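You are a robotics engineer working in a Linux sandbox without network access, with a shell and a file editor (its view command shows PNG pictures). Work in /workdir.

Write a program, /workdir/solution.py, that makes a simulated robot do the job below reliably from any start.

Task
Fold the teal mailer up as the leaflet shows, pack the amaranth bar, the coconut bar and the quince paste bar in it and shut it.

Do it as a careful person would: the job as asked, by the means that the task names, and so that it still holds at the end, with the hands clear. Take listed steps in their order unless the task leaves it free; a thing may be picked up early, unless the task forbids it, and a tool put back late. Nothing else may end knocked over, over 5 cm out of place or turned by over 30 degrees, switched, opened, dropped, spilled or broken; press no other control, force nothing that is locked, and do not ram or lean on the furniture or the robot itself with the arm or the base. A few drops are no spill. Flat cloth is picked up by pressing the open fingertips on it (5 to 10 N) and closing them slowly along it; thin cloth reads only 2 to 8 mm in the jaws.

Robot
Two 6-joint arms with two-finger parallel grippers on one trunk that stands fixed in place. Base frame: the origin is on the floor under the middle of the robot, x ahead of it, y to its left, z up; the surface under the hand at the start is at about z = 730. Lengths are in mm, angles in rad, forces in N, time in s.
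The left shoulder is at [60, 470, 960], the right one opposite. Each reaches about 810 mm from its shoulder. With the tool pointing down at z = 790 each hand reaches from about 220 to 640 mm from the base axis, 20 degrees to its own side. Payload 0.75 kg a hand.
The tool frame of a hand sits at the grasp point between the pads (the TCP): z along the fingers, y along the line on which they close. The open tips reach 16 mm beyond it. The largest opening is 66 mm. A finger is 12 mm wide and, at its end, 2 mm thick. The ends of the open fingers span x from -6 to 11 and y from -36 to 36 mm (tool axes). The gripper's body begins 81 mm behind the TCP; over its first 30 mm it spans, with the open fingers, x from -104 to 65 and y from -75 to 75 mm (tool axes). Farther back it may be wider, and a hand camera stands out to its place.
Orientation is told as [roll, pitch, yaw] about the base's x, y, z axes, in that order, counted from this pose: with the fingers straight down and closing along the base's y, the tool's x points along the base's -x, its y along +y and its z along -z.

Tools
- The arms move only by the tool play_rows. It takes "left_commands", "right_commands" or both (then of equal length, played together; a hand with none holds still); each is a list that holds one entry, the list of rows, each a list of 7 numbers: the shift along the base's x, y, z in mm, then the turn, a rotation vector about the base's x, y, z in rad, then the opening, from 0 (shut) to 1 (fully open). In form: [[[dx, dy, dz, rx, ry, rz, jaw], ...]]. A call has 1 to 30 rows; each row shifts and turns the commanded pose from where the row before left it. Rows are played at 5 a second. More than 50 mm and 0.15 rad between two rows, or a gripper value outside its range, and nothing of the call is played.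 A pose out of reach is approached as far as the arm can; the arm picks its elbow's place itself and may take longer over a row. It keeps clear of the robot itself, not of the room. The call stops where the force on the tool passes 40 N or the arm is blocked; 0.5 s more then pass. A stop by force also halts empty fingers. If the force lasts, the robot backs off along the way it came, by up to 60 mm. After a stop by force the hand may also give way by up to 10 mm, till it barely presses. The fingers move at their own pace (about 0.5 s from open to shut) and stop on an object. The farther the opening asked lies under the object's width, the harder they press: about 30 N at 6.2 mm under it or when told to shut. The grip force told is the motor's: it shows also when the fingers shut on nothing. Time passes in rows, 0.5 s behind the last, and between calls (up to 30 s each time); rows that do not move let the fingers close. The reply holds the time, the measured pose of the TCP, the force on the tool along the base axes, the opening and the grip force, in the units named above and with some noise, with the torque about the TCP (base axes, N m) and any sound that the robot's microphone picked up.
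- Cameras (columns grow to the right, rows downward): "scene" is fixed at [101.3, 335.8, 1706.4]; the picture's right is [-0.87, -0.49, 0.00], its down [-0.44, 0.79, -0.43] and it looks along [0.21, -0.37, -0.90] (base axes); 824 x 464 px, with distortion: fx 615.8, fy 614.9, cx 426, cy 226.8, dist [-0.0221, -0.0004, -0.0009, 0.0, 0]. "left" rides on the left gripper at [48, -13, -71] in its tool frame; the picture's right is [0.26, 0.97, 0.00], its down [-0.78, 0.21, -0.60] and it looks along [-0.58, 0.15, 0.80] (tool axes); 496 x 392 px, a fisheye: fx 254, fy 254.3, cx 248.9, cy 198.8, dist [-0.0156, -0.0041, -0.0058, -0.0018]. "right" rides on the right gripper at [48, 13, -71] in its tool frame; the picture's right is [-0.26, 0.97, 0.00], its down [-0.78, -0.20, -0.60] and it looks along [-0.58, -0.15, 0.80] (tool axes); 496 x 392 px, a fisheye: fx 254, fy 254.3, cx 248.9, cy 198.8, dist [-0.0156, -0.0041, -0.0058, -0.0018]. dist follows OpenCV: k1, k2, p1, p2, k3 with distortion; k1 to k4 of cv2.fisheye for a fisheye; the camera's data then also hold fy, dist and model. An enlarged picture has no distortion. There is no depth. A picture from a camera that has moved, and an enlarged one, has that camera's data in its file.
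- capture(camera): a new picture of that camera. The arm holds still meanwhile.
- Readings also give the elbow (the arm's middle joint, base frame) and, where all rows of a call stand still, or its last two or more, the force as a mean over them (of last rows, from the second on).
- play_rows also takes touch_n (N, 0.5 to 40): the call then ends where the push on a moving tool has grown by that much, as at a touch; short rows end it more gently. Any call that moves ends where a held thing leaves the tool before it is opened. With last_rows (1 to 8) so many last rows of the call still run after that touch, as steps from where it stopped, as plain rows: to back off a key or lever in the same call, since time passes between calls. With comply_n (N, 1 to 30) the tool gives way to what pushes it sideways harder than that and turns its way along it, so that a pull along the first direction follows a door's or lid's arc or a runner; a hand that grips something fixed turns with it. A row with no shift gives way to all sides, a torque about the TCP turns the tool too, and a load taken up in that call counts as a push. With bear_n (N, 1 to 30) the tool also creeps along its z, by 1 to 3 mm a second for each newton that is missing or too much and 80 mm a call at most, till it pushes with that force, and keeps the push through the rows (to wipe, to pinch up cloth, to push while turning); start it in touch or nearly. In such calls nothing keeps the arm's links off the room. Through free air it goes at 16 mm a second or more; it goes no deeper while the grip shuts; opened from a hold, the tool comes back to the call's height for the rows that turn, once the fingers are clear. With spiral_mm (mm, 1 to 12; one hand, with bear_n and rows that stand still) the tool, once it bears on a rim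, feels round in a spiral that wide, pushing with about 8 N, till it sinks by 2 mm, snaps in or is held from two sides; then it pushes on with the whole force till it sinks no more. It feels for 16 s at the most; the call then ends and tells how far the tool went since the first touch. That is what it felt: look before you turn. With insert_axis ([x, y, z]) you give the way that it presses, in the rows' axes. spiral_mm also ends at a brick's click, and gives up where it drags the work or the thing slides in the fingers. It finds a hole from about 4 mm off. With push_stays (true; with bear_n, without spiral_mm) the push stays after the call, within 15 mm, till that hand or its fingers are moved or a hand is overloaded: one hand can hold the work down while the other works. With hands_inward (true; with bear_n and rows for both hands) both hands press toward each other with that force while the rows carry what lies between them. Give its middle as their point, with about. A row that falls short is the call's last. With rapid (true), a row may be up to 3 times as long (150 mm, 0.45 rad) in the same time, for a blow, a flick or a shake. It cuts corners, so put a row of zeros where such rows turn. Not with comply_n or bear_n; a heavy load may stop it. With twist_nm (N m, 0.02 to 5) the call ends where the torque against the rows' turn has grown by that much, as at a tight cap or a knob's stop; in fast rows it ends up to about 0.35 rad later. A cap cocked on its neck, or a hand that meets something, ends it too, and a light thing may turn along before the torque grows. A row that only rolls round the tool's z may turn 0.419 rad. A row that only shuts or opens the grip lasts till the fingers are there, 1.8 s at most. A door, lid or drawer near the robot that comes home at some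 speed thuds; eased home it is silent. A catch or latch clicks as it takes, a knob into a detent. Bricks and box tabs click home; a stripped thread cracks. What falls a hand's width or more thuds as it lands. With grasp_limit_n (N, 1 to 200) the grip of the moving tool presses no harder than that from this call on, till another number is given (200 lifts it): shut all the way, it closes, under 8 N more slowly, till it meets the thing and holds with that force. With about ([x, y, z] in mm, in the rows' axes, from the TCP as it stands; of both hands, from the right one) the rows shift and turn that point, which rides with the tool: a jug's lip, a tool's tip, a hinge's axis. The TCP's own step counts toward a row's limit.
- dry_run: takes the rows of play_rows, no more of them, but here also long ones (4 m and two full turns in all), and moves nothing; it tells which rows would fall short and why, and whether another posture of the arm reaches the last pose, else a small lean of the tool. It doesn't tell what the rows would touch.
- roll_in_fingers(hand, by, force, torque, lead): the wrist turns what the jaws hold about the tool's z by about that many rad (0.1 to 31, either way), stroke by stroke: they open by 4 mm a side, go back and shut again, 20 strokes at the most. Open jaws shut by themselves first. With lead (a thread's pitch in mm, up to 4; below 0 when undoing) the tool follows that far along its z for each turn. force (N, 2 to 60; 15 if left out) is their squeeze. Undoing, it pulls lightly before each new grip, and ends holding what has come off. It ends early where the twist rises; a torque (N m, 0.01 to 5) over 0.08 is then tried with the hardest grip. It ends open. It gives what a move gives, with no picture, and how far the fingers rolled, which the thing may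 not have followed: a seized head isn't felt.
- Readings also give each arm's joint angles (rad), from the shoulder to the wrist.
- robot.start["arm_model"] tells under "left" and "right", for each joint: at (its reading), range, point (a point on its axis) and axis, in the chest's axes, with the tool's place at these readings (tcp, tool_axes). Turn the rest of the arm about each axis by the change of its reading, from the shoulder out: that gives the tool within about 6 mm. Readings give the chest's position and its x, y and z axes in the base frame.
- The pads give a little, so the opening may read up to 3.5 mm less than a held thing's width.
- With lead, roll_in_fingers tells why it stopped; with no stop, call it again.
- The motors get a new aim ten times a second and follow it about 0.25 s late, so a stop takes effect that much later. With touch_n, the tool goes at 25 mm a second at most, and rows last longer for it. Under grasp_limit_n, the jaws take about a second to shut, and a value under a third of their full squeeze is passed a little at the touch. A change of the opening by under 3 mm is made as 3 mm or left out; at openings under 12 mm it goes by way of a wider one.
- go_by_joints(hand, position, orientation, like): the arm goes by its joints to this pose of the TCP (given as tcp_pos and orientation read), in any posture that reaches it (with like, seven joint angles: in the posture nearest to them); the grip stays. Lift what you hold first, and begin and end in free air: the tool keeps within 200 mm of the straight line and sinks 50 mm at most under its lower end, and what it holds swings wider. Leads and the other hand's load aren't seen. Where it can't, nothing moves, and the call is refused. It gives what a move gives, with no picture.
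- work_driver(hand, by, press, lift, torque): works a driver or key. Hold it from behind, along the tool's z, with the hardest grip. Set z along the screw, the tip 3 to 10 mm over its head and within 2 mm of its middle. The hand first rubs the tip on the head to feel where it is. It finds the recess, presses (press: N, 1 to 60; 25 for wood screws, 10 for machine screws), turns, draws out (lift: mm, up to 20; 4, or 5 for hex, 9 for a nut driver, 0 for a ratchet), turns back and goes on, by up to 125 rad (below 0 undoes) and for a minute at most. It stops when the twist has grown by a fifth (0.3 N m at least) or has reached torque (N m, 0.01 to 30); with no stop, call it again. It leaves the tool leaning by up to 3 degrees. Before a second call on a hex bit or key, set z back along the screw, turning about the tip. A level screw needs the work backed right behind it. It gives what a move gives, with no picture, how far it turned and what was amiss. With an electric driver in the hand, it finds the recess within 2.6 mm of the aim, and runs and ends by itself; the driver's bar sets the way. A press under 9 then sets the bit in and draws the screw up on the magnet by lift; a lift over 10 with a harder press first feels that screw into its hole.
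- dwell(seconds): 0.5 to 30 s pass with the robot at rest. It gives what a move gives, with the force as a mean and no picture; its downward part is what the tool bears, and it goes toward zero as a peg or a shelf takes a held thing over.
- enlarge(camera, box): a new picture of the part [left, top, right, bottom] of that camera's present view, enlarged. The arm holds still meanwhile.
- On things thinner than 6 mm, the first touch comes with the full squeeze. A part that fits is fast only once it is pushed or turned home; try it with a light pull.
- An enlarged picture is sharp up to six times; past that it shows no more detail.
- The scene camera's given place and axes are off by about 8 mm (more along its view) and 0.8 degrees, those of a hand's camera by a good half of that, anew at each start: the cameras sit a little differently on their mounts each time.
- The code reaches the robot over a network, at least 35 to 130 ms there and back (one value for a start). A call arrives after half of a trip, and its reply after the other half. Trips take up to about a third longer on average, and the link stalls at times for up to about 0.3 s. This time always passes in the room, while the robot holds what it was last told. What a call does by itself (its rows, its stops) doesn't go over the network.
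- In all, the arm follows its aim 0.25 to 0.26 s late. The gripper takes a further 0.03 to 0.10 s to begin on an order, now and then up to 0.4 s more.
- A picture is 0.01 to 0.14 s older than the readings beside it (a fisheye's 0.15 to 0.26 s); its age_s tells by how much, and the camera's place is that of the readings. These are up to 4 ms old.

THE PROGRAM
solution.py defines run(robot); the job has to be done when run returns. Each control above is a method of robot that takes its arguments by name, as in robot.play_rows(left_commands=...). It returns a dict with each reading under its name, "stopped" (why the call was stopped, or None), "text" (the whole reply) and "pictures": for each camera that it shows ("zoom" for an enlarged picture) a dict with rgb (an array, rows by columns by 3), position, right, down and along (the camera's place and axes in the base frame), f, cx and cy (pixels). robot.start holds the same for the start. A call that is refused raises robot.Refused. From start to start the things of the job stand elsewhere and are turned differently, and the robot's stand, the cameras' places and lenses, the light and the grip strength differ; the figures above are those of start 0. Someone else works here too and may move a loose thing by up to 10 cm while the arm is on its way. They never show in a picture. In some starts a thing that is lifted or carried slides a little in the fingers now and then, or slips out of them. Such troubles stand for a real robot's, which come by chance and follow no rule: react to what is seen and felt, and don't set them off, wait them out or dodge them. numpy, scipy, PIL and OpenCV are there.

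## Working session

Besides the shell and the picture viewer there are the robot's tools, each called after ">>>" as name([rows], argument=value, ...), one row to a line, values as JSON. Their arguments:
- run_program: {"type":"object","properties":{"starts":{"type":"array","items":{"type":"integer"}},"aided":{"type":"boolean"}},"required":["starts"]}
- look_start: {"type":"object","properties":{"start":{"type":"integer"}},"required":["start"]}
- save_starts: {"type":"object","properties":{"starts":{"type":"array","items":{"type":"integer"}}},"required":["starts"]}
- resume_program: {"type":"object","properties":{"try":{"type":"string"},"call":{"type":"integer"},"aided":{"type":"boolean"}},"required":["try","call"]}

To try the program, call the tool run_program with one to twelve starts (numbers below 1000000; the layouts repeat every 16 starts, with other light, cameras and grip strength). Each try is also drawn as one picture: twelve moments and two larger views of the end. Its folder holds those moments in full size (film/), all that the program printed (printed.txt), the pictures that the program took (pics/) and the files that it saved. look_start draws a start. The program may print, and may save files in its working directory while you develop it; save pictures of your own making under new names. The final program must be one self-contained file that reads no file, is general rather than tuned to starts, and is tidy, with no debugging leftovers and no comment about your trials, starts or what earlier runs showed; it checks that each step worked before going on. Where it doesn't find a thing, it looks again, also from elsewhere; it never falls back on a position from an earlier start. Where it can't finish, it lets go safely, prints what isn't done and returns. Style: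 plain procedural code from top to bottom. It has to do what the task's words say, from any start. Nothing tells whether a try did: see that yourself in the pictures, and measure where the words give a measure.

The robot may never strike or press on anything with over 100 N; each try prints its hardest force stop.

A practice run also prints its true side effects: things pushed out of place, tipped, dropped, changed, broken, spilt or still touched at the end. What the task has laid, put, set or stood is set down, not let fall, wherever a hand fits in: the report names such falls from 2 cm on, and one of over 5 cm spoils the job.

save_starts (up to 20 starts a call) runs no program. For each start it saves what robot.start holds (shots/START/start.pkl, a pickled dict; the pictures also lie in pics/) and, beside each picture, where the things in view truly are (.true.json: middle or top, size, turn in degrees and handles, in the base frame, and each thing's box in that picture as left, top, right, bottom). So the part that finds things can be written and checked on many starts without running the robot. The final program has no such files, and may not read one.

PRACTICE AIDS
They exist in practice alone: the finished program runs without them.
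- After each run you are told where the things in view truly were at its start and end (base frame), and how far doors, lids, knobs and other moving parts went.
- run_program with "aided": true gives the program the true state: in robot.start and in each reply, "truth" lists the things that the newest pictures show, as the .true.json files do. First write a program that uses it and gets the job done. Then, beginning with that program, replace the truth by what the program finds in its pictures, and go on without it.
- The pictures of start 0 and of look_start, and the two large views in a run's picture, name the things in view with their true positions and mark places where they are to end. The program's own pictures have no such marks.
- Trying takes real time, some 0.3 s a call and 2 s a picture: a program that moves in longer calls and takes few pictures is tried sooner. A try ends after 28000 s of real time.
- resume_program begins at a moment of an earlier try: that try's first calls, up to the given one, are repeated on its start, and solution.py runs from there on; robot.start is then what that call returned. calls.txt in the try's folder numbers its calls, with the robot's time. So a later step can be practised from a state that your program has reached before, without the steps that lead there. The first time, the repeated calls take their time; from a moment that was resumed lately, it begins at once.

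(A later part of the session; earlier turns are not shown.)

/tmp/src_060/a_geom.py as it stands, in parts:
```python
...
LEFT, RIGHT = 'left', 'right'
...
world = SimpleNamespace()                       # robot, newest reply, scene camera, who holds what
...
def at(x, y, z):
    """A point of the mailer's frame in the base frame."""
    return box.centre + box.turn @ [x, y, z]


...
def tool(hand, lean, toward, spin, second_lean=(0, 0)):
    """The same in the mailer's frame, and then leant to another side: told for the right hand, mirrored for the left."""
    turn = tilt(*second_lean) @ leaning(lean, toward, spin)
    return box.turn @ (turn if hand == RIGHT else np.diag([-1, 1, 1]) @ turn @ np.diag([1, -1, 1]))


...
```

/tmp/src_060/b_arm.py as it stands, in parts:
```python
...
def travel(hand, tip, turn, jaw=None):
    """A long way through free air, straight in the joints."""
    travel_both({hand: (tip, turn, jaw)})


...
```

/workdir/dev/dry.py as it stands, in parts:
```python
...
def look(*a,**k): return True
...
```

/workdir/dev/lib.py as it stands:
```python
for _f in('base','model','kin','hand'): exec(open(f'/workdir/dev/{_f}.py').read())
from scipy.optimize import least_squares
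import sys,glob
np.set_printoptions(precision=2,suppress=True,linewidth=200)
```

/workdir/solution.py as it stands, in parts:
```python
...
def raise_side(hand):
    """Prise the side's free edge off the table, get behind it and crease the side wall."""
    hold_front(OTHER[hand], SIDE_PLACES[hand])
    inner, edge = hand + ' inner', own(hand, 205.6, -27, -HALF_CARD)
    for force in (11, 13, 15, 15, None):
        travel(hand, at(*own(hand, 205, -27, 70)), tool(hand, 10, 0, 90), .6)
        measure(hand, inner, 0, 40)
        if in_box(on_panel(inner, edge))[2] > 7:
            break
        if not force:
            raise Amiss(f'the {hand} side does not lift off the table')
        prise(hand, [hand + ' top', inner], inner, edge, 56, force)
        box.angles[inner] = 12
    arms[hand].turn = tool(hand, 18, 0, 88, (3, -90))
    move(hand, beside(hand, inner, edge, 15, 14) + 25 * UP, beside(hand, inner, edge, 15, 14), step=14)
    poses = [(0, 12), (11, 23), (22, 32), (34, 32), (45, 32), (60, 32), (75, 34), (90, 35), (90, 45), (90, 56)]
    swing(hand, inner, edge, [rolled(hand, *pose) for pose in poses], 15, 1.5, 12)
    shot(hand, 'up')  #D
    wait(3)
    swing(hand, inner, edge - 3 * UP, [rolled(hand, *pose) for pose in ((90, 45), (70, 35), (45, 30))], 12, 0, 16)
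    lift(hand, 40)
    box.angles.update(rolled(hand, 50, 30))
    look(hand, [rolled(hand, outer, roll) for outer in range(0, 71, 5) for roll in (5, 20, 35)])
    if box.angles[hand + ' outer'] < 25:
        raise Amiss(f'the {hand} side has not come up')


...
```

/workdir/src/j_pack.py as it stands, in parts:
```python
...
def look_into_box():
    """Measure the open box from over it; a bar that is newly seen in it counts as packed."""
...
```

```bash
cd /workdir; cat src/i_bars.py src/j_pack.py src/k_main.py dev/harness.py
```

```text
# ---------------------------------------------------------------- finding the bars

BAR_HEIGHT = 16.
HARD_GRIP = 8
OUTLOOKS = [(440, 130, 0, 90), (440, 220, 0, 90), (520, 150, 25, 130), (320, 170, 0, 130), (450, 30, 22, 120), (300, 40, 0, 150)]
BARS = {'amaranth bar': SimpleNamespace(size=np.array([90., 36]), hues=(.55, 9), end_hue=.9, grip=HARD_GRIP),
        'coconut bar': SimpleNamespace(size=np.array([90., 32]), hues=(-9, -.15), end_hue=-.45, grip=HARD_GRIP),
        'quince paste bar': SimpleNamespace(size=np.array([80., 36]), hues=(-.2, 9), end_hue=.35, grip=3)}


def level_of(name):
    """How many bars lie under this one."""
    return 1 + level_of(world.set_on[name]) if name in world.set_on else 0


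def footprint(size, yaw):
    """A rectangle's share of each cell, on a small grid round its middle."""
    cells = (np.stack(np.indices((41, 41)), -1) - 20) * GRID_STEP @ about_z(yaw)[:2, :2]
    return np.clip((np.divide(size, 2) - np.abs(cells)) / GRID_STEP + .5, 0, 1).prod(2).astype(np.float32)


def frame(outer, inner, yaw):
    """Weights that take the mean over a rectangle without its middle."""
    weights = footprint(outer, yaw) - footprint(inner, yaw)
    return weights / weights.sum()


def summed(image, pattern):
    return cv2.filter2D(image.astype(np.float32), -1, pattern, borderType=cv2.BORDER_CONSTANT)


def fit_bar(picture, camera, colour, size, start):
    """Refine a bar's x, y, yaw and height over the table; gives them and the share of its outline that fits."""
    rim = np.array([(u, v, 0, 0, np.sign(v), 0) for v in (-.5, .5) for u in np.linspace(-.42, .42, 10)]
                   + [(u, v, 0, np.sign(u), 0, 0) for u in (-.5, .5) for v in np.linspace(-.35, .35, 6)]) * [*size, 1, 1, 1, 1]

    def outline(x):
        points, out = rim[:, :3] @ about_z(x[2]).T + [x[0], x[1], table_height() + x[3]], rim[:, 3:] @ about_z(x[2]).T
        points[:, 2] += BAR_HEIGHT * (((camera[0] - points) * out).sum(1) < 0)
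        pixels = project(picture, points, camera)
        tangent = project(picture, points + np.cross(UP, out), camera) - pixels
        return pixels, np.column_stack([-tangent[:, 1], tangent[:, 0]]) / np.linalg.norm(tangent, axis=1)[:, None]

    def misses(x):
        return ((outline(x)[0] - targets) * outward).sum(1)[found] / scale

    distance = np.linalg.norm([*start[:2], table_height() + start[3]] - camera[0])
    scale, pose = picture['f'] / distance, start
    for reach in (10, 5, 2.5):
        pixels, outward = outline(pose)
        ways = find_edges(colour, pixels, outward, np.full(len(rim), max(reach * scale, 2.5)))
        targets = pixels + outward * np.nan_to_num(ways)[:, None]
        found = ~np.isnan(ways) & (sample(picture['free'], (targets + 2 * outward)[None])[0] > distance)
        pose = least_squares(lambda x: np.r_[misses(x), (x - start) / [20, 20, .2, 3]], pose,
                             loss='cauchy', x_scale=[1, 1, .02, 2]).x
    return pose, (np.abs(misses(pose)) < .8 + 1 / scale).sum() / len(rim)


def laid_out(image, picture, camera, height):
    return from_above(np.where(picture['free'] < 9999, np.nan, image).astype(np.float32), picture, camera, height)


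def bare_table(picture, camera):
    """Per cell: 1 where the picture shows the bare table or the mailer, 0 where something else, nan where nothing."""
    channels = np.array(picture['channels'])
    bright = np.log(channels.mean(0) + 30)
    even = cv2.morphologyEx(bright, cv2.MORPH_GRADIENT, np.ones((3, 3))) < .13
    grey = np.ptp(channels, axis=0) < .14 * (channels.max(0) + 25)
    return laid_out((even & grey) | (picture['teal'][1] > .2), picture, camera, table_height())


def bar_in(picture, camera, name, expected):
    """A bar's x, y, yaw and height in a picture, and a mark for them: about 1.3 for a clear view, 0 if it is not seen.

    It is sought on the `expected` number of bars, and on none."""
    (_, green, blue), bar = picture['channels'], BARS[name]
    hue = (green - blue) / picture['warm'][0].clip(1)
    colour = [image * ((hue > bar.hues[0]) & (hue < bar.hues[1])) for image in picture['warm']]
    cluttered = np.nan_to_num(1 - bare_table(picture, camera), nan=.4)
    yaws, found = np.radians(np.arange(0, 180, 10)), [(None, 0)]
    for level in {expected, 0}:
        amount, share, yellow = (np.nan_to_num(laid_out(image, picture, camera, table_height() + (level + .7) * BAR_HEIGHT))
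                                 for image in (*colour, hue * colour[0]))
        scores = [summed(share.clip(0, .4), frame((86, 35), (62, 19), yaw) - frame((112, 57), (96, 43), yaw))
                  - .2 * summed(cluttered, frame((135, 85), (115, 65), yaw)) for yaw in yaws]
        best = np.max(scores, 0) * (np.linalg.norm(GRID - camera[0][:2], axis=2) < 380)
        for cell in map(tuple, np.argwhere((best > .08) & (best == cv2.dilate(best, np.ones((13, 13), np.uint8))))):
            yaw = yaws[np.argmax([score[cell] for score in scores])]
            ends, label = frame((80, 22), (56, 22), yaw), frame((36, 12), (0, 0), yaw)
            end_hue = summed(yellow, ends)[cell] / max(summed(amount, ends)[cell], 1)
            if (bar is min(BARS.values(), key=lambda bar: abs(bar.end_hue - end_hue))
                    and summed(share, label)[cell] < .8 * summed(share, ends)[cell]):
                pose, fitting = fit_bar(picture, camera, colour, bar.size, np.array([*GRID[cell], yaw, level * BAR_HEIGHT]))
                if abs(pose[3] - level * BAR_HEIGHT) < 20:
                    found.append((pose, fitting + best[cell] - .1 * (level != expected)))
    pose, mark = max(found, key=lambda pair: pair[1])
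    return pose, mark * (mark > .8)


def find_bars():
    """Look over the table till all bars that lie open are seen; gives their poses and the cells of bare table."""
    names, found, maps = [name for name in BARS if name not in [*world.packed, *world.set_on.values()]], {}, []
    for x, y, lean, side in OUTLOOKS:
        travel(LEFT, np.array([x, y, 990. - lean]), leaning(lean, side, side), 1)
        picture, camera = hand_view(LEFT)
        maps.append(bare_table(picture, camera))
        for name in names:
            pose, mark = bar_in(picture, camera, name, level_of(name))
            if mark > found.get(name, (0, 0))[1]:
                found[name] = pose[:3], mark
        if len(maps) > 1 and all(found.get(name, (0, 0))[1] > 1 for name in names):
            break
    for name in names:
        if name not in found:
            raise Amiss(f'the {name} is not to be seen')
    return {name: pose for name, (pose, _) in found.items()}, table_top(maps)


def table_top(maps):
    """The largest bare patch in these maps, with what lies on it."""
    bare = np.nansum(maps, 0) > .6 * np.isfinite(maps).sum(0)
    bare = cv2.morphologyEx(bare.astype(np.uint8), cv2.MORPH_OPEN, np.ones((7, 7), np.uint8))
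    labels = cv2.connectedComponents(cv2.morphologyEx(bare, cv2.MORPH_CLOSE, np.ones((3, 3), np.uint8)))[1]
    return labels == np.bincount(labels[labels > 0], minlength=1).argmax()


# ---------------------------------------------------------------- moving the bars

OPEN_BOX = {'front': 86, 'back': 90, 'lid': -42, 'tuck': 85, 'left wing': 95, 'right wing': 95,
            **latched(LEFT), **latched(RIGHT), **{name: 90 for name in PANELS if 'ear' in name}}
OPEN_BOX_POINTS = edge_points(OPEN_BOX)[0][::5] @ about_z(FACING).T + [*PACK_PLACE[:2], TABLE]
LEVEL_LEANS = (22, 32, 40)                      # how far the hand may lean to set a bar on the floor, on one bar, on two
HAND_ROOM = [((-32, -62, -90), (32, 62, 0)), ((-36, -92, -200), (36, 92, -62)), ((-128, -45, -200), (78, 45, -60))]
CARRY_HEIGHT = 76.                              # of the fingertips, for a bar to pass over the box's wall
GRIP_HEIGHT = 2.5                               # of the fingertips' lowest corner over a bar's underside


def cells_under(polygons):
    cells = np.zeros(GRID.shape[:2], np.uint8)
    for polygon in polygons:
        cv2.fillPoly(cells, [np.round((polygon - GRID[0, 0])[:, ::-1] / GRID_STEP).astype(np.int32)], 1)
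    return cells > 0


def rectangle(pose, size):
    return pose[:2] + np.array([(-.5, -.5), (.5, -.5), (.5, .5), (-.5, .5)]) * size @ about_z(pose[2])[:2, :2].T


def work_zone():
    """The cells that the blank will cover on its way, and the fingers beside its left edge."""
    stations = [(*box.centre[:2], FACING - off_place(TUCK_PLACE)[1]), TUCK_PLACE, FRONT_PLACE, EAR_PLACE]
    poses = np.vstack([np.linspace(start, end, 16) for start, end in zip(stations, stations[1:])])
    return cells_under([pose[:2] + panel.outline @ about_z(pose[2])[:2, :2].T for pose in poses for panel in PANELS.values()]
                       + [rectangle(SIDE_PLACES[LEFT] + (-35, 222, 0), (40, 40))])


def bar_turn(pose, lean, side_lean=0):
    """The hand across a bar, leant along it and beside it towards the shoulder."""
    home = np.degrees(np.arctan2(*(shoulder(LEFT)[:2] - pose[:2])[::-1]))
    along, across = (home + (np.degrees(pose[2]) + turn - home + 90) % 180 - 90 for turn in (0, 90))
    return tilt(side_lean, across) @ leaning(lean, along, along)


def grip_point(place, turn, level):
    """Where the fingertips are when they hold a bar whose middle is over this place."""
    foot = np.array([*place[:2], table_height() + level * BAR_HEIGHT + GRIP_HEIGHT])
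    return foot + turn[:, 2] * [4, 4, 0] - toe(turn, .55) * UP


def can_take(pose, turn, obstacles, level=0):
    tip = grip_point(pose, turn, level)
    near = (obstacles - tip) @ turn + TIP
    return (in_easy_reach(LEFT, tip, turn) and in_easy_reach(LEFT, tip - 90 * turn[:, 2], turn)
            and not any(((near > low) & (near < high)).all(1).any() for low, high in HAND_ROOM))


def packing_lean(pose):
    """The least lean at which a bar can be taken beside the open box and set down in it."""
    return next((lean for lean in range(14, 41, 2) if can_take(pose, bar_turn(pose, lean), OPEN_BOX_POINTS)), 99)


def free_places(name, bars, table, zone, limit):
    """Goals outside the zone from which a bar can be packed with no more than this lean, the snuggest first."""
    size, places = BARS[name].size, []
    barred = (zone | ~(table | cells_under([rectangle(bars[name], size + 24)])) | (GRID[..., 0] < PLATFORM)
              | cells_under([rectangle(bars[other], BARS[other].size + (8, 30)) for other in bars if other != name]))
    for yaw in np.radians(np.arange(0, 180, 15)):
        snug, free = summed(barred, footprint(size + 50, yaw)), summed(barred, footprint(size + 26, yaw)) < 1
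        places += [(snug[cell], *GRID[cell], yaw) for cell in zip(*np.nonzero(free))
                   if np.linalg.norm(GRID[cell] - shoulder(LEFT)[:2]) < 670]
    for _, *pose in sorted(places, reverse=True)[:600]:
        if packing_lean(np.array(pose)) <= limit:
            yield np.array(pose), None


def carrying_turns(name, pose, goal, level):
    """The least leant turns with which the hand can take a bar and set it down at the goal, or None."""
    obstacles = edge_points(box.angles)[0][::5] @ box.turn.T + box.centre
    spin = about_z(heading(bar_turn(goal, 0)) - heading(bar_turn(pose, 0)))
    for side_lean in (0, 5, 10):
        for lean in range(0, 41, 8):
            turn = bar_turn(pose, lean, side_lean)
            if can_take(pose, turn, obstacles, level_of(name)) and can_take(goal, spin @ turn, obstacles, level):
                return turn, spin @ turn
    return None


def sight_bar(name, pose, turn):
    """Look at a bar from where the hand will come down on it; gives its exact pose."""
    travel(LEFT, grip_point(pose, turn, level_of(name)) - 90 * turn[:, 2], turn, 1)
    arms[LEFT].offset = np.zeros(3)
    seen, mark = bar_in(*hand_view(LEFT), name, level_of(name))
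    saw_bar(name, seen, mark)  #D
    if not mark or np.linalg.norm(seen[:2] - pose[:2]) > 25 or abs(np.sin(seen[2] - pose[2])) > .3:
        raise Amiss(f'the {name} is no longer where it was seen')
    if level_of(name) and seen[3] < BAR_HEIGHT / 2:
        del world.set_on[name]
    arms[LEFT].offset = np.clip(level_of(name) * BAR_HEIGHT - seen[3], -5, 5) * UP
    return np.array([*seen[:2], pose[2] + np.arctan(np.tan(seen[2] - pose[2]))])


def take_bar(name, pose, turn):
    seen, width = sight_bar(name, pose, turn), BARS[name].size[1]
    turn = about_z(seen[2] - pose[2]) @ turn
    tip = grip_point(seen, turn, level_of(name))
    place_tip(LEFT, tip - 30 * turn[:, 2], turn, (width + 20) / OPENING, tries=1)
    place_tip(LEFT, tip)
    set_jaw(LEFT, (width - 6) / OPENING, grasp_limit_n=BARS[name].grip)
    bar_shot(name, 'gripped')  #D
    world.carried, world.taken_at = name, (tip, turn)
    check_load()


def holds_bar():
    return world.reply['left_gripper_force'] > 1.2


def check_load():
    if not holds_bar():
        raise Amiss(f'the {world.carried} is not in the fingers')


def let_go_bar():
    set_jaw(LEFT, (BARS[world.carried].size[1] + 8) / OPENING)
    world.carried = None


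def set_down(tip):
    """Lower the carried bar till it stands, open the fingers a little and leave."""
    place_tip(LEFT, tip + 7 * UP, tries=1, step=10)
    check_load()
    touch_down(LEFT, tip + UP, .5)
    bar_shot(world.carried, 'down')  #D
    name = world.carried  #D
    let_go_bar()
    draw_back(LEFT, 90, 12)
    bar_shot(name, 'left')  #D


def move_bar(name, bars, goals):
    """Carry a bar to the first goal that can be reached: a pose, and the bar that lies there or None."""
    for goal, under in goals:
        level = level_of(under) + 1 if under else 0
        turns = carrying_turns(name, bars[name], goal, level)
        if turns:
            break
    else:
        raise Amiss(f'there is no handy place for the {name}')
    if under:
        goal = sight_bar(under, goal, turns[1])
    take_bar(name, bars[name], turns[0])
    tip, height = grip_point(goal, turns[1], level), 16 + BAR_HEIGHT * (1 + max(map(level_of, BARS)))
    lift(LEFT, height, 12)
    move(LEFT, tip + (height - level * BAR_HEIGHT) * UP, turn=turns[1], step=16)
    set_down(tip)
    world.set_on.pop(name, None)
    if under:
        world.set_on[name] = under


def stands_out(name, under):
    """Whether a bar's ends can be told by their colour from a bar under it."""
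    return not BARS[name].hues[0] < BARS[under].end_hue < BARS[name].hues[1]


def clear_work_zone():
    """Set the bars that are in the blank's way aside: on the table where there is room, else on another bar."""
    zone = work_zone()
    for _ in range(2 * len(BARS)):
        bars, table = find_bars()
        in_way = [name for name in bars if (zone & cells_under([rectangle(bars[name], BARS[name].size + 10)])).any()]
        if not in_way:
            return stand_aside(LEFT)
        name = max(in_way, key=lambda name: bars[name][0])
        move_bar(name, bars, chain(free_places(name, bars, table, zone, LEVEL_LEANS[0]),
                                   [(bars[other], other) for other in bars if other not in in_way and stands_out(name, other)],
                                   free_places(name, bars, table, zone, LEVEL_LEANS[-1])))
    raise Amiss('bars are still in the way')


def take_next_bar(limit):
    """Take the bar that lies handiest; if it needs more lean than this, first bring it nearer."""
    for _ in range(3):
        bars, table = find_bars()
        name = min(bars, key=lambda name: packing_lean(bars[name]))
        lean = packing_lean(bars[name])
        if lean <= limit:
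            take_bar(name, bars[name], bar_turn(bars[name], lean))
            return lean
        zone = cells_under([rectangle(np.append(box.centre[:2], 0), (420, 260))])
        move_bar(name, bars, free_places(name, bars, table, zone, LEVEL_LEANS[0]))
    raise Amiss('no bar lies handy')


def look_into_box():
    """Measure the open box from over it; a bar that is newly seen in it counts as packed."""
    travel(LEFT, at(-30, -22, 105), tool(LEFT, 18, 0, 0), 1)
    picture = look(LEFT)
    for name in [name for name in BARS if name not in world.packed]:
        pose, mark = bar_in(picture, hand_camera(LEFT), name, len(world.packed))
        saw_bar(name, pose, mark)  #D
        if mark and (np.abs(in_box(np.append(pose[:2], 0))[:2]) < (50, 40)).all():
            world.packed.append(name)


def pack_bar(level):
    """Set one more bar in the middle of the box, on the `level` bars that are there."""
    beside_box = at(-150, -22, 120), tool(LEFT, 18, 0, 0), 1
    travel(LEFT, *beside_box)
    look_into_box()
    offset = arms[LEFT].offset
    travel(LEFT, *beside_box)
    if len(world.packed) > level:
        return
    turn = tool(LEFT, take_next_bar(LEVEL_LEANS[level]), 0, 0)
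    name, arms[LEFT].offset = world.carried, offset
    anchor(LEFT)
    move(LEFT, np.array([*(tip_pose(LEFT)[0] - 40 * arms[LEFT].turn[:, 2])[:2], table_height() + CARRY_HEIGHT]), step=14)
    move(LEFT, at(-150, -22, CARRY_HEIGHT), at(-20, -18, CARRY_HEIGHT), turn=turn, step=16)
    tip = grip_point(at(0, -2, 0), turn, level) + 2 * HALF_CARD * UP
    place_tip(LEFT, tip - (box.centre[2] + 66 - tip[2]) * turn[:, 2] / -turn[2, 2] * [.4, .4, 1], tries=1)
    set_down(tip)
    world.set_on.pop(name, None)
    look_into_box()
    if name not in world.packed:
        note('NOT SEEN IN BOX')  #D
        world.packed.append(name)
    travel(LEFT, *beside_box)


# ---------------------------------------------------------------- the job

STEPS = [('find the mailer', survey),
         ('make room on the table', clear_work_zone),
         ('crease the tuck flap', crease_tuck),
         ('lift the lid off the table', lift_back),
         ('raise the front', raise_front),
         ('raise the back', raise_back),
         ('fold the right back ear', fold_ear, RIGHT, 'back'),
         ('fold the right front ear', fold_ear, RIGHT, 'front'),
         ('fold the left back ear', fold_ear, LEFT, 'back'),
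         ('fold the left front ear', fold_ear, LEFT, 'front'),
         ('set the back upright', straighten_back, LEFT),
         ('raise the left side', raise_side, LEFT),
         ('roll the left side over', roll_side, LEFT),
         ('lean the lid clear of the right side', lean_lid),
         ('raise the right side', raise_side, RIGHT),
         ('roll the right side over', roll_side, RIGHT),
         ('fold the right wing', fold_wing, RIGHT),
         ('fold the left wing', fold_wing, LEFT),
         ('open the lid wide', open_lid),
         ('pack the first bar', pack_bar, 0),
         ('pack the second bar', pack_bar, 1),
         ('pack the third bar', pack_bar, 2),
         ('shut the lid', shut_lid)]


def clear_hands():
    """Let go of everything, a bar where it was taken, and bring both hands out of the way."""
    for hand in SIDE:
        resync(hand)
    if world.carried and holds_bar():
        tip, turn = world.taken_at
        move(LEFT, np.array([*tip_pose(LEFT)[0][:2], table_height() + CARRY_HEIGHT]))
        move(LEFT, np.array([*tip[:2], table_height() + CARRY_HEIGHT]), turn=turn, step=16)
        set_down(tip)
    elif world.carried:
        let_go_bar()
    if world.holder:
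        set_jaw(world.holder, .4)
        world.holder = None
    for hand in SIDE:
        if tip_pose(hand)[0][2] < table_height() + 150:
            draw_back(hand, 100)
        if np.linalg.norm(in_box(tip_pose(hand)[0])[:2]) < 200 and box.angles.get('back', 0) > 45:
            stand_by(hand)
    stand_aside()


def attempt(goal, step, *details):
    """Do a step; if something is amiss, clear the hands, find the mailer anew and try again."""
    for _ in range(4):
        try:
            step(*details)
            return True
        except (Amiss, world.robot.Refused) as trouble:
            print(f'{goal}: {trouble}')
            amiss(goal, trouble)  #D
            clear_hands()
            find_again(130, 30, doubts())
    return False


def run(robot):
    begin(robot)
    done = 0
    try:
        while done < len(STEPS) and attempt(*STEPS[done]):
            done += 1
    except (Amiss, robot.Refused) as trouble:
        print(trouble)
    if done < len(STEPS):
        print('Not done:', '; '.join(goal for goal, *_ in STEPS[done:]))

# ---- dev harness
import builtins, pickle, traceback, copy
np.set_printoptions(precision=1, suppress=True, linewidth=220)
_log = open('log.txt', 'w'); TRUTH = {}; REC = []; LEADLOG = []
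def note(*a): builtins.print(*a, file=_log, flush=True)
SHORT = {'back wall': 'back', 'front wall': 'front', 'lid': 'lid', 'tuck flap': 'tuck'}
for _h in SIDE:
    for _c, _d in (('outer wall', 'outer'), ('wall top', 'top'), ('inner wall', 'inner'), ('front ear', 'front ear'), ('back ear', 'back ear'), ('lid wing', 'wing')): SHORT[_h + ' ' + _c] = _h + ' ' + _d
def true_angles(): return {SHORT[k[12:]]: t['now'] for k, t in TRUTH.items() if 'now' in t and k[12:] in SHORT}
class Spy:
    def __init__(s, r, n=0):
        s.r, s.n, s.start, s.Refused = r, n, r.start, r.Refused; s.keep(r.start)
    def keep(s, r):
        for t in r.get('truth') or []: TRUTH[t['name']] = t
    def __getattr__(s, k):
        def f(**kw):
            s.n += 1; r = getattr(s.r, k)(**kw); s.keep(r)
            if k in ('capture', 'enlarge'):
                cam = kw['camera']
                try: pose = world.scene_camera if cam == 'scene' else hand_camera(cam)
                except Exception: pose = None
                REC.append(dict(n=s.n, kind=k, cam=cam, pose=pose, box=copy.deepcopy(vars(box)), truth=copy.deepcopy(TRUTH), fresh=[t['name'] for t in r.get('truth') or []], tips={h: tip_pose(h) for h in SIDE}, jaws={h: arms[h].jaw for h in SIDE}))
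            else:
                for l in r['text'].split('\n'):
                    if not l.startswith(('left', 'right', 'chest', 'clock', 'stops so')) and l.strip(): note('  TEXT', s.n, l[:200])
            return r
        return f
def short(a): return ' '.join(f"{''.join(w[0] for w in k.split()[:-1]).upper()}{k.split()[-1]}={v:.0f}" for k, v in a.items() if abs(v) > 1.5)
def brief(a): return ' '.join(f"{''.join(w[0] for w in k.split()[:-1]).upper()}{k.split()[-1]}={v:.0f}" for k, v in a.items())
def where():
    m = TRUTH.get('teal mailer'); return f"({m['centre'][0]:.0f},{m['centre'][1]:.0f},{m['yaw']:.0f},t{m['tilt']})" if m else ''
def changed(keys=()):
    a, told = true_angles(), vars(world).setdefault('told', {}); c = {k: v for k, v in a.items() if abs(v - told.get(k, 0)) > 1.5 or k in keys}; told.update(c); return brief(c)
def stamp(): return f'[{world.robot.n} t={world.reply["clock"]:.0f}]'
def tell(tag=''): note(stamp(), tag, f'est ({box.centre[0]:.0f},{box.centre[1]:.0f},{np.degrees(heading(box.turn)):.0f})', where(), changed())
def looked(hand, fitting, share, moved, angles):
    a = true_angles(); note(stamp(), ' look', hand[0], fitting, round(share, 2), np.round(moved).astype(int), where(), changed(), '| err', brief({k: angles.get(k, 0) - v for k, v in a.items() if abs(angles.get(k, 0) - v) > 5}))
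SHOTS = True
def shot(hand, tag, keys=()):
    if SHOTS: time.sleep(.2); world.robot.capture(camera=hand)
    note(stamp(), ' ', tag, changed(keys), where(), 'tip', np.round(in_box(tip_pose(hand)[0])).astype(int), 'miss', np.round((tip_pose(hand)[0] - tip_pose(hand, arms[hand].joints)[0]) @ box.turn).astype(int), 'F', np.round(np.array(world.reply[hand + '_ft_force']) @ box.turn).astype(int), 'w', world.reply[hand + '_width'])
def bar_true(name):
    t = TRUTH.get(name); return f"true {[round(v) for v in t['centre']]} {t['yaw']:.0f} t{t['tilt']}" if t else ''
def saw_bar(name, seen, mark): note(stamp(), ' saw', name[:3], *([np.round(seen[[0, 1, 3]]), round(np.degrees(seen[2]))] if mark else []), round(mark, 2), bar_true(name))
def bar_shot(name, tag):
    if SHOTS: time.sleep(.2); world.robot.capture(camera=LEFT)
    note(stamp(), ' ', name[:3], tag, bar_true(name), 'tip', np.round(tip_pose(LEFT)[0]), 'w', world.reply['left_width'], 'g', world.reply['left_gripper_force'], where(), changed())
class Halt(Exception): pass
MAXAMISS = 99
def amiss(goal, trouble):
    note(stamp(), 'AMISS', goal, '|', str(trouble)[:150], '| at', [f.name for f in traceback.extract_tb(trouble.__traceback__)][1:4]); world.amisses = vars(world).get('amisses', 0) + 1
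    if world.amisses > MAXAMISS: raise Halt()
def checkpoint(name):
    w = {k: v for k, v in vars(world).items() if k not in ('robot', 'reply', 'amisses')}
    pickle.dump(dict(world=w, box=vars(box), arms={h: vars(a) for h, a in arms.items()}, n=world.robot.n, truth=TRUTH), open(name + '.pkl', 'wb')); note('CHECKPOINT', name, 'after call', world.robot.n, 'clock', world.reply['clock'])
def resume(robot, path):
    d = pickle.load(open('/workdir/runs/' + path + '.pkl', 'rb')); TRUTH.update(d['truth'])
    vars(world).update(d['world']); vars(box).update(d['box'])
    for h in arms: vars(arms[h]).update(d['arms'][h])
    world.robot, world.reply = robot, robot.start; robot.n = d['n']
def steps(first=0, last=99):
    for i, step in list(enumerate(STEPS))[first:last + 1]:
        note('STEP', i, step[0])
        if not attempt(*step): return note('FAILED', i)
        checkpoint(f's{i + 1}')
    note('END', stamp(), where(), short(true_angles()))
def run(robot):
    try: body(Spy(robot))
    except Halt: note('HALTED')
    except Exception: note(traceback.format_exc())
    finally: pickle.dump(REC, open('rec.pkl', 'wb'))
import os
START = int(os.getcwd().split('start')[-1].split('_')[0])
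def cheat():
    m = TRUTH['teal mailer']; box.centre = np.array([*m['centre'][:2], box.centre[2]]); box.turn = about_z(np.radians(m['yaw'])); box.angles = {k: v for k, v in true_angles().items() if abs(v) > 1.5}
```

```bash
cd /workdir; cat dev/dry.py; cat dev/lg.sh; cat dev/pic.py
```

```text
# offline walk through solution.py: reach, joint ranges and clearances (panels as in box.angles)
import os,sys,io,re
os.makedirs('/tmp/dry_start15',exist_ok=True); os.chdir('/tmp/dry_start15')
exec(open('/workdir/solution.py').read())
_s=open('/workdir/dev/pl.py').read(); _g={'np':np,'SIDE':SIDE}
exec(_s[_s.index('def boxes'):_s.index('def _pp')],_g); exec(_s[_s.index('def hand_pts'):_s.index('def tcp')],_g)
_s=open('/workdir/dev/pl2.py').read(); _g.update(PANELS=PANELS,inside=inside,panel_frames=panel_frames); exec(_s[_s.index('def _pp():'):_s.index('def T(')],_g)
ROWS=[]; _row=row_to
def row_to(hand,joints,jaw,push):
    ROWS.append((hand,joints,jaw)); return _row(hand,joints,jaw,push)
def read_joints(h): return arms[h].joints
def read_pose(h): return forward(h,arms[h].joints)
def learn_leads(h): pass
def resync(h): pass
def play(rows,**o):
    P,L=_g['cloud'](box.angles); P=P@box.turn.T+box.centre
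    for h in rows:
        R=[r for r in ROWS if r[0]==h]; b=f=(99,''); hh=fl=pl=99
        for _,q,jaw in R:
            tip,T=tip_pose(h,q); p=tip-T@TIP; Q=(P-p)@T; d=_g['body_d'](h,Q)-1.5; i,j=np.unravel_index(d.argmin(),d.shape)
            b=min(b,(round(d.min()),_g['BN'][j]+'/'+_g['NAMES'][L[i]])); d=np.minimum(_g['fing_d'](Q,jaw*66,1),_g['fing_d'](Q,jaw*66,-1))-1.5
            f=min(f,(round(d.min()),_g['NAMES'][L[d.argmin()]])); H=_g['hand_pts'](h,jaw*66)@T.T+p; fl=min(fl,round(H[:-48,2].min()-730)); pl=min(pl,round(np.maximum(H[:,0]-182,H[:,2]-836).min()))
            o2=OTHER[h]; t2,T2=tip_pose(o2,arms[o2].joints); Q=(H-(t2-T2@TIP))@T2; w=arms[o2].jaw*66
            hh=min(hh,round(min(_g['body_d'](o2,Q).min(),_g['fing_d'](Q,w,1).min(),_g['fing_d'](Q,w,-1).min())))
        if not R: continue
        q=np.array([r[1] for r in R]); S=traceback.extract_stack(); who=f'L{S[1].lineno} '+'>'.join(fr.name for fr in S[2:-1] if fr.name not in('travel_both','<listcomp>'))
        OUT.setdefault((CUR,h,who),[]).append((b,f,hh,fl,pl,q[:,4].min(),q[:,1].max(),np.abs(q[:,[3,5]]).max()))
    ROWS.clear(); return True
def look(*a,**k): return True
def bar_in(*a): return None,0
def saw_bar(*a): pass
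def hand_camera(h): pass
_prise=prise
def prise(hand,creases,*a):
    _prise(hand,creases,*a); box.angles[creases[-1]]=13
def wait(s): pass
def note(*a): pass
def sb(*a): pass
def bar_shot(*a): pass
def checkpoint(n): pass
def shot(h,tag,keys=None):
    if tag=='plunge': box.angles.update({h+' outer':90,h+' top':90,h+' inner':70})
def set_jaw(h,j,**k):
    arms[h].jaw=j
    if h==LEFT and world.holder!=h and j==0: pass
    elif j==0: world.reply[h+'_width']=2.5
def slide_to(p,spots): box.centre=np.array([*p,731.5]); box.turn=about_z(FACING)
def survey(): pass
def clear_work_zone(): pass
BARPOSE={'amaranth bar':np.array([480,130,1.5]),'coconut bar':np.array([440,200,0.]),'quince paste bar':np.array([610,130,2.4])}
def find_bars():
    travel(LEFT, np.array([440, 220, 990.]), leaning(0, 0, 90), 1); return {k:v for k,v in BARPOSE.items() if k not in world.packed},None
def sight_bar(name,pose,turn): travel(LEFT, grip_point(pose, turn, level_of(name)) - 90 * turn[:, 2], turn, 1); return pose
def command_outright(h,q): arms[h].joints=arms[h].aim=q; arms[h].command=forward(h,q); anchor(h)
class Fake: start={'clock':0,'text':'','stopped':None,'left_width':9,'right_width':9,'left_gripper_force':4,'pictures':{'scene':dict(right=[1,0,0],down=[0,1,0],along=[0,0,1],position=[0,0,0])}}; Refused=Exception; capture=lambda *a,**k:0
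P0={k:globals()[k] for k in ('TUCK_PLACE','FRONT_PLACE','LID_PLACE','PACK_PLACE')}
OUT={}; _print=builtins.print
def lies_at(p,near,sq): return np.linalg.norm(p[:2]+OFF[:2]-box.centre[:2])<1
def off_place(p): return np.append(p[:2]+OFF[:2]-box.centre[:2],0),p[2]+np.radians(OFF[2])-heading(box.turn)
def slide_to(p,spots): box.centre=np.array([*p[:2]+OFF[:2],731.5]); box.turn=about_z(p[2]+np.radians(OFF[2]))
for OFF in map(np.array,[(0,0,0)]+([] if '-1' in sys.argv else [(10,-8,4),(10,8,-4),(-10,8,4),(-10,-8,-4)])):
    begin(Fake())
    for i,(goal,step,*a) in list(enumerate(STEPS))[2:]:
        CUR=(i,goal); ROWS.clear()
        try: step(*a)
        except Amiss as e:
            _print('!!',i,goal,OFF,e,[f.name+':'+str(f.lineno) for f in traceback.extract_tb(e.__traceback__)][1:3]); break
only=[int(x) for x in sys.argv[1:] if x.isdigit()]
for (cur,h,who),v in sorted(OUT.items(),key=lambda kv:kv[0][0]):
    b,f=min(x[0] for x in v),min(x[1] for x in v); hh,fl,pl,q5=(min(x[k] for x in v) for k in (2,3,4,5)); q2,q46=(max(x[k] for x in v) for k in (6,7))
    bad=b[0]<8 or hh<12 or pl<8 or fl<20 or q5<.25 or q46>2.75 or (f[0]<5 and any(w in who for w in('travel','lift','stand','draw')))
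    if cur[0] in only or (bad and not only): _print(cur[0],h[0],who,'body',b,'fing',f,'hand',hh,'low',fl,'plat',pl,'q2 %.2f q5 %.2f q46 %.1f'%(q2,q5,q46))
# usage: lg.sh RUN [start] [grep pattern]
r=${1:-$(ls /workdir/runs | tail -1 | cut -c1-3)}
for d in $(ls -d /workdir/runs/${r}_start${2:-*}); do echo "## $(basename $d)"; grep -v "^CHECK" $d/log.txt | grep -E "${3:-.}" | sed 's/  */ /g; s/\[ /[/g; s/ | err $//' | cut -c1-200; done; date
# usage: pic.py RUN cols width n n n ...   (my call numbers)
import sys,glob,pickle
from PIL import Image, ImageDraw
run=sorted(glob.glob(f'/workdir/runs/{sys.argv[1]}*'))[-1]; cols=int(sys.argv[2]); w=int(sys.argv[3])
R=pickle.load(open(run+'/rec.pkl','rb')); P=sorted(glob.glob(run+'/pics/*.png'),key=lambda f:int(f.split('/')[-1].split('_')[0])); P=P[len(P)-len(R):]
M={r['n']:p for r,p in zip(R,P)}
fs=[(n,M[n]) for n in map(int,sys.argv[4:])]
ims=[Image.open(f).convert('RGB') for _,f in fs]; ims=[i.resize((w,round(i.height*w/i.width)),Image.LANCZOS) for i in ims]
h=max(i.height for i in ims); W=Image.new('RGB',(w*cols,h*((len(ims)+cols-1)//cols)))
for k,(i,(n,f)) in enumerate(zip(ims,fs)):
    ImageDraw.Draw(i).text((3,3),f'{n} '+f.split('/')[-1][:-4],fill=(255,0,0),font_size=14); W.paste(i,(k%cols*w,k//cols*h))
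W.save('/tmp/a.png'); print(W.size)
```

```bash
cd /workdir; python3 - <<'E'
s=open('dev/dry.py').read()
s=s.replace("    if tag=='plunge': box","    if tag=='pinch': world.clicks+=1\n    if tag=='plunge': box")
s=s.replace("os.makedirs('/tmp/dry_start15',exist_ok=True); os.chdir('/tmp/dry_start15')","_d='/tmp/dry_start'+os.environ.get('S','15'); os.makedirs(_d,exist_ok=True); os.chdir(_d)")
s=s.replace("def look(*a,**k): return True","def look(*a,**k): return True\ndef look_into_box(): travel(LEFT, at(-30, -22, 105), tool(LEFT, 18, 0, 0), 1)")
open('dev/dry.py','w').write(s)
E
time python3 dev/dry.py -1 2>&1 | tail -60
```

```text
6 r L1225 move body (5, 'rail/right wing') fing (-5, 'right back ear') hand 81 low 35 plat 75 q2 0.63 q5 0.35 q46 2.3
7 r L1225 move body (1, 'housing/tuck') fing (-5, 'right front ear') hand 79 low 37 plat 46 q2 0.52 q5 0.46 q46 2.1
7 r L1228 move body (5, 'housing/tuck') fing (7, 'front') hand 85 low 53 plat 83 q2 0.51 q5 0.47 q46 1.8
8 l L1225 move body (5, 'rail/left wing') fing (-5, 'left back ear') hand 81 low 35 plat 75 q2 0.72 q5 0.16 q46 2.4
8 l L1228 move body (11, 'housing/left wing') fing (12, 'left wing') hand 87 low 55 plat 75 q2 0.68 q5 0.17 q46 2.4
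9 l L1225 move body (1, 'housing/tuck') fing (-5, 'left front ear') hand 79 low 37 plat 46 q2 0.65 q5 0.33 q46 2.2
9 l L1228 move body (5, 'housing/tuck') fing (7, 'front') hand 85 low 53 plat 83 q2 0.65 q5 0.34 q46 1.7
11 l L1282 swing body (-1, 'cube/tuck') fing (-2, 'left inner') hand 40 low 70 plat 31 q2 0.70 q5 0.40 q46 2.6
14 r L1280 move body (74, 'rail/right wing') fing (7, 'right inner') hand 99 low 70 plat 32 q2 0.50 q5 0.37 q46 2.8
14 r L1282 swing body (-4, 'cube/tuck') fing (-2, 'right inner') hand 40 low 70 plat 32 q2 0.65 q5 0.38 q46 2.7
14 r L1285 swing body (4, 'cube/tuck') fing (21, 'tuck') hand 46 low 99 plat 84 q2 0.62 q5 0.67 q46 2.4
15 r L1344 roll_in>place_tip>move body (41, 'rail/right inner') fing (39, 'right inner') hand 99 low 96 plat 42 q2 0.44 q5 0.45 q46 2.8
15 r L1344 roll_in body (30, 'cube/right wing') fing (-6, 'right inner') hand 40 low 99 plat 28 q2 0.82 q5 0.47 q46 2.8
16 r L1416  body (4, 'cube/right wing') fing (-5, 'right wing') hand 99 low 68 plat 74 q2 0.95 q5 0.61 q46 2.6
17 r L1402 hold_front>grip_front>place_tip>move body (2, 'rail/right wing') fing (8, 'right top') hand 99 low 65 plat 62 q2 0.63 q5 0.39 q46 1.6
17 r L1402 hold_front>move body (2, 'rail/right wing') fing (-1, 'front') hand 99 low 65 plat 62 q2 0.63 q5 0.39 q46 1.5
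17 l L1416  body (4, 'cube/left wing') fing (-4, 'left wing') hand 99 low 68 plat 75 q2 0.87 q5 0.75 q46 2.5
18 l L1442 draw_back>move body (70, 'rail/tuck') fing (-2, 'left wing') hand 99 low 99 plat 99 q2 0.48 q5 0.93 q46 2.4
22 r L1489  body (-7, 'rail/tuck') fing (-11, 'tuck') hand 34 low 77 plat 29 q2 0.87 q5 0.64 q46 1.0
22 r L1491 move body (-7, 'rail/tuck') fing (6, 'front') hand 44 low 77 plat 29 q2 0.61 q5 0.64 q46 1.0
22 r L1495 move body (-7, 'rail/tuck') fing (6, 'front') hand 44 low 77 plat 29 q2 0.61 q5 0.64 q46 1.0
22 r L1496 lift>move body (-2, 'rail/tuck') fing (-8, 'tuck') hand 47 low 83 plat 29 q2 0.59 q5 0.65 q46 0.9
22 r L1497 draw_back>move body (33, 'rail/tuck') fing (-5, 'tuck') hand 72 low 99 plat 28 q2 0.50 q5 0.71 q46 0.9
real	0m11.060s
user	0m11.018s
sys	0m0.130s
```

```bash
cd /workdir; for s in 16 17; do echo S=$s; S=$s python3 dev/dry.py -1 2>&1 | grep -E "tuck|!!" | cut -c1-110; done; sed -n 1,200p dev/pl.py | sed -n '/def boxes/,/def _pp/p'
```

```text
S=16
7 r L1225 move body (4, 'housing/tuck') fing (-5, 'right front ear') hand 79 low 37 plat 46 q2 0.52 q5 0.46 q4
7 r L1228 move body (7, 'housing/tuck') fing (7, 'front') hand 85 low 53 plat 83 q2 0.51 q5 0.47 q46 1.8
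9 l L1225 move body (4, 'housing/tuck') fing (-5, 'left front ear') hand 79 low 37 plat 46 q2 0.65 q5 0.33 q46
9 l L1228 move body (7, 'housing/tuck') fing (7, 'front') hand 85 low 53 plat 83 q2 0.65 q5 0.34 q46 1.7
11 l L1282 swing body (3, 'cube/tuck') fing (-2, 'left inner') hand 40 low 70 plat 31 q2 0.70 q5 0.40 q46 2.6
14 r L1282 swing body (-3, 'cube/tuck') fing (-2, 'right inner') hand 40 low 70 plat 32 q2 0.65 q5 0.38 q46 2.
18 l L1442 draw_back>move body (71, 'rail/tuck') fing (-2, 'left wing') hand 99 low 99 plat 99 q2 0.48 q5 0.93
22 r L1489  body (-2, 'rail/tuck') fing (-12, 'tuck') hand 34 low 77 plat 29 q2 0.83 q5 0.64 q46 1.0
22 r L1491 move body (-2, 'rail/tuck') fing (3, 'tuck') hand 44 low 77 plat 29 q2 0.61 q5 0.64 q46 1.0
22 r L1495 move body (-2, 'rail/tuck') fing (3, 'tuck') hand 44 low 77 plat 29 q2 0.61 q5 0.64 q46 1.0
22 r L1496 lift>move body (2, 'rail/tuck') fing (-11, 'tuck') hand 47 low 83 plat 29 q2 0.59 q5 0.65 q46 0.9
22 r L1497 draw_back>move body (38, 'rail/tuck') fing (-7, 'tuck') hand 72 low 99 plat 28 q2 0.50 q5 0.71 q46 
S=17
14 r L1282 swing body (3, 'cube/tuck') fing (-2, 'right inner') hand 40 low 70 plat 32 q2 0.65 q5 0.38 q46 2.7
15 r L1344 roll_in body (27, 'cube/tuck') fing (-6, 'right inner') hand 40 low 99 plat 28 q2 0.82 q5 0.47 q46 
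22 r L1489  body (4, 'rail/tuck') fing (-12, 'tuck') hand 34 low 77 plat 29 q2 0.80 q5 0.64 q46 1.0
22 r L1491 move body (4, 'rail/tuck') fing (-1, 'tuck') hand 44 low 77 plat 29 q2 0.61 q5 0.64 q46 1.0
22 r L1495 move body (4, 'rail/tuck') fing (-1, 'tuck') hand 44 low 77 plat 29 q2 0.61 q5 0.64 q46 1.0
22 r L1496 lift>move body (9, 'rail/tuck') fing (-11, 'tuck') hand 47 low 83 plat 29 q2 0.59 q5 0.65 q46 0.9
22 r L1497 draw_back>move body (45, 'rail/tuck') fing (-8, 'tuck') hand 72 low 99 plat 28 q2 0.50 q5 0.71 q46 
def boxes(h):
    s=-SIDE[h]
    return np.array([[-21,21,-75,75,-98,-73],[-40,30,-22,22,-135,-85],[-114,-62,-24,24,-137,-94],[-65,-38,-15,15,-134,-110],[42,64,13*s-13,13*s+13,-92,-70],[20,45,7*s-8,7*s+8,-90,-82],[-32,32,-32,32,-200,-135],[-45,45,-45,45,-255,-200]],float)
BN=['rail','motor','housing','bracket','cube','stalk','wrist','wrist2']
def body_d(h,q):
    B=boxes(h); d=np.maximum(B[None,:,0::2]-q[:,None],q[:,None]-B[None,:,1::2])
    return np.linalg.norm(np.maximum(d,0),axis=2)+np.minimum(d.max(2),0)
def fing_d(q,w,s):
    a=17.3-q[:,2]; ac=np.clip(a,0,90); y=q[:,1]*s-w/2
    dx=np.maximum((np.maximum(-1.55-.339*ac,-26)-q[:,0])*.95,(q[:,0]-np.minimum(8.5+.209*ac+np.clip(ac-52,0,10),30))*.98)
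    dy=np.maximum(np.minimum(.088*ac,6)-y,(y-np.minimum(1+.408*ac,27))*.93); dz=np.maximum(-a,a-90)
    d=np.column_stack([dx,dy,dz]); return np.linalg.norm(np.maximum(d,0),axis=1)+np.minimum(d.max(1),0)
def _pp():
```

```bash
cd /workdir; for v in "18, 0, 88, (7, -90)" "24, 0, 88, (6, -90)" "22, 0, 82, (5, -90)" "22, 0, 94, (6, -90)"; do cp solution.py /tmp/sol_bak.py; sed -i "s/tool(hand, 18, 0, 88, (3, -90))/tool(hand, $v)/" solution.py; echo "$v"; python3 dev/dry.py -1 11 14 2>&1 | grep -E "L128[0-5]|!!" | cut -c1-130; cp /tmp/sol_bak.py solution.py; done
```

```text
18, 0, 88, (7, -90)
11 l L1280 move body (72, 'rail/left wing') fing (6, 'left inner') hand 99 low 68 plat 24 q2 0.52 q5 0.31 q46 2.6
11 l L1282 swing body (1, 'cube/tuck') fing (-2, 'left inner') hand 40 low 68 plat 24 q2 0.68 q5 0.31 q46 2.6
11 l L1285 swing body (12, 'cube/tuck') fing (5, 'tuck') hand 46 low 99 plat 76 q2 0.65 q5 0.63 q46 2.2
14 r L1280 move body (80, 'rail/right inner') fing (7, 'right inner') hand 99 low 68 plat 25 q2 0.49 q5 0.28 q46 2.7
14 r L1282 swing body (-1, 'cube/tuck') fing (-2, 'right inner') hand 40 low 68 plat 26 q2 0.63 q5 0.29 q46 2.7
14 r L1285 swing body (8, 'cube/tuck') fing (25, 'tuck') hand 46 low 99 plat 76 q2 0.60 q5 0.60 q46 2.3
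24, 0, 88, (6, -90)
11 l L1280 move body (75, 'rail/left wing') fing (6, 'left inner') hand 99 low 60 plat 25 q2 0.51 q5 0.27 q46 3.1
11 l L1282 swing body (3, 'cube/tuck') fing (-2, 'left inner') hand 46 low 60 plat 25 q2 0.64 q5 0.27 q46 3.1
11 l L1285 swing body (14, 'cube/tuck') fing (5, 'tuck') hand 52 low 99 plat 74 q2 0.60 q5 0.53 q46 2.4
14 r L1280 move body (81, 'rail/right inner') fing (6, 'right inner') hand 99 low 60 plat 25 q2 0.49 q5 0.27 q46 3.1
14 r L1282 swing body (2, 'cube/tuck') fing (-2, 'right inner') hand 46 low 60 plat 26 q2 0.59 q5 0.27 q46 3.1
14 r L1285 swing body (11, 'cube/tuck') fing (24, 'tuck') hand 52 low 99 plat 74 q2 0.55 q5 0.51 q46 2.5
22, 0, 82, (5, -90)
11 l L1280 move body (68, 'rail/left wing') fing (6, 'left inner') hand 99 low 64 plat 26 q2 0.52 q5 0.31 q46 2.8
11 l L1282 swing body (2, 'cube/tuck') fing (-3, 'left inner') hand 43 low 64 plat 27 q2 0.66 q5 0.31 q46 2.8
11 l L1285 swing body (14, 'cube/tuck') fing (-1, 'tuck') hand 49 low 99 plat 82 q2 0.63 q5 0.59 q46 2.3
14 r L1280 move body (75, 'rail/right wing') fing (7, 'right inner') hand 99 low 64 plat 28 q2 0.49 q5 0.30 q46 2.9
14 r L1282 swing body (4, 'cube/tuck') fing (-2, 'right inner') hand 43 low 64 plat 28 q2 0.61 q5 0.30 q46 2.9
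14 r L1285 swing body (12, 'cube/tuck') fing (18, 'tuck') hand 49 low 99 plat 82 q2 0.57 q5 0.56 q46 2.3
22, 0, 94, (6, -90)
11 l L1280 move body (76, 'rail/left wing') fing (7, 'left inner') hand 99 low 63 plat 25 q2 0.51 q5 0.28 q46 3.0
11 l L1282 swing body (1, 'cube/tuck') fing (-3, 'left inner') hand 45 low 63 plat 25 q2 0.65 q5 0.28 q46 3.0
11 l L1285 swing body (13, 'cube/tuck') fing (9, 'tuck') hand 51 low 99 plat 71 q2 0.62 q5 0.56 q46 2.5
14 r L1280 move body (80, 'rail/right inner') fing (7, 'right inner') hand 99 low 63 plat 26 q2 0.49 q5 0.27 q46 3.1
14 r L1282 swing body (-1, 'cube/tuck') fing (-3, 'right inner') hand 45 low 63 plat 27 q2 0.60 q5 0.27 q46 3.1
14 r L1285 swing body (8, 'cube/tuck') fing (29, 'tuck') hand 51 low 99 plat 71 q2 0.57 q5 0.54 q46 2.5
```

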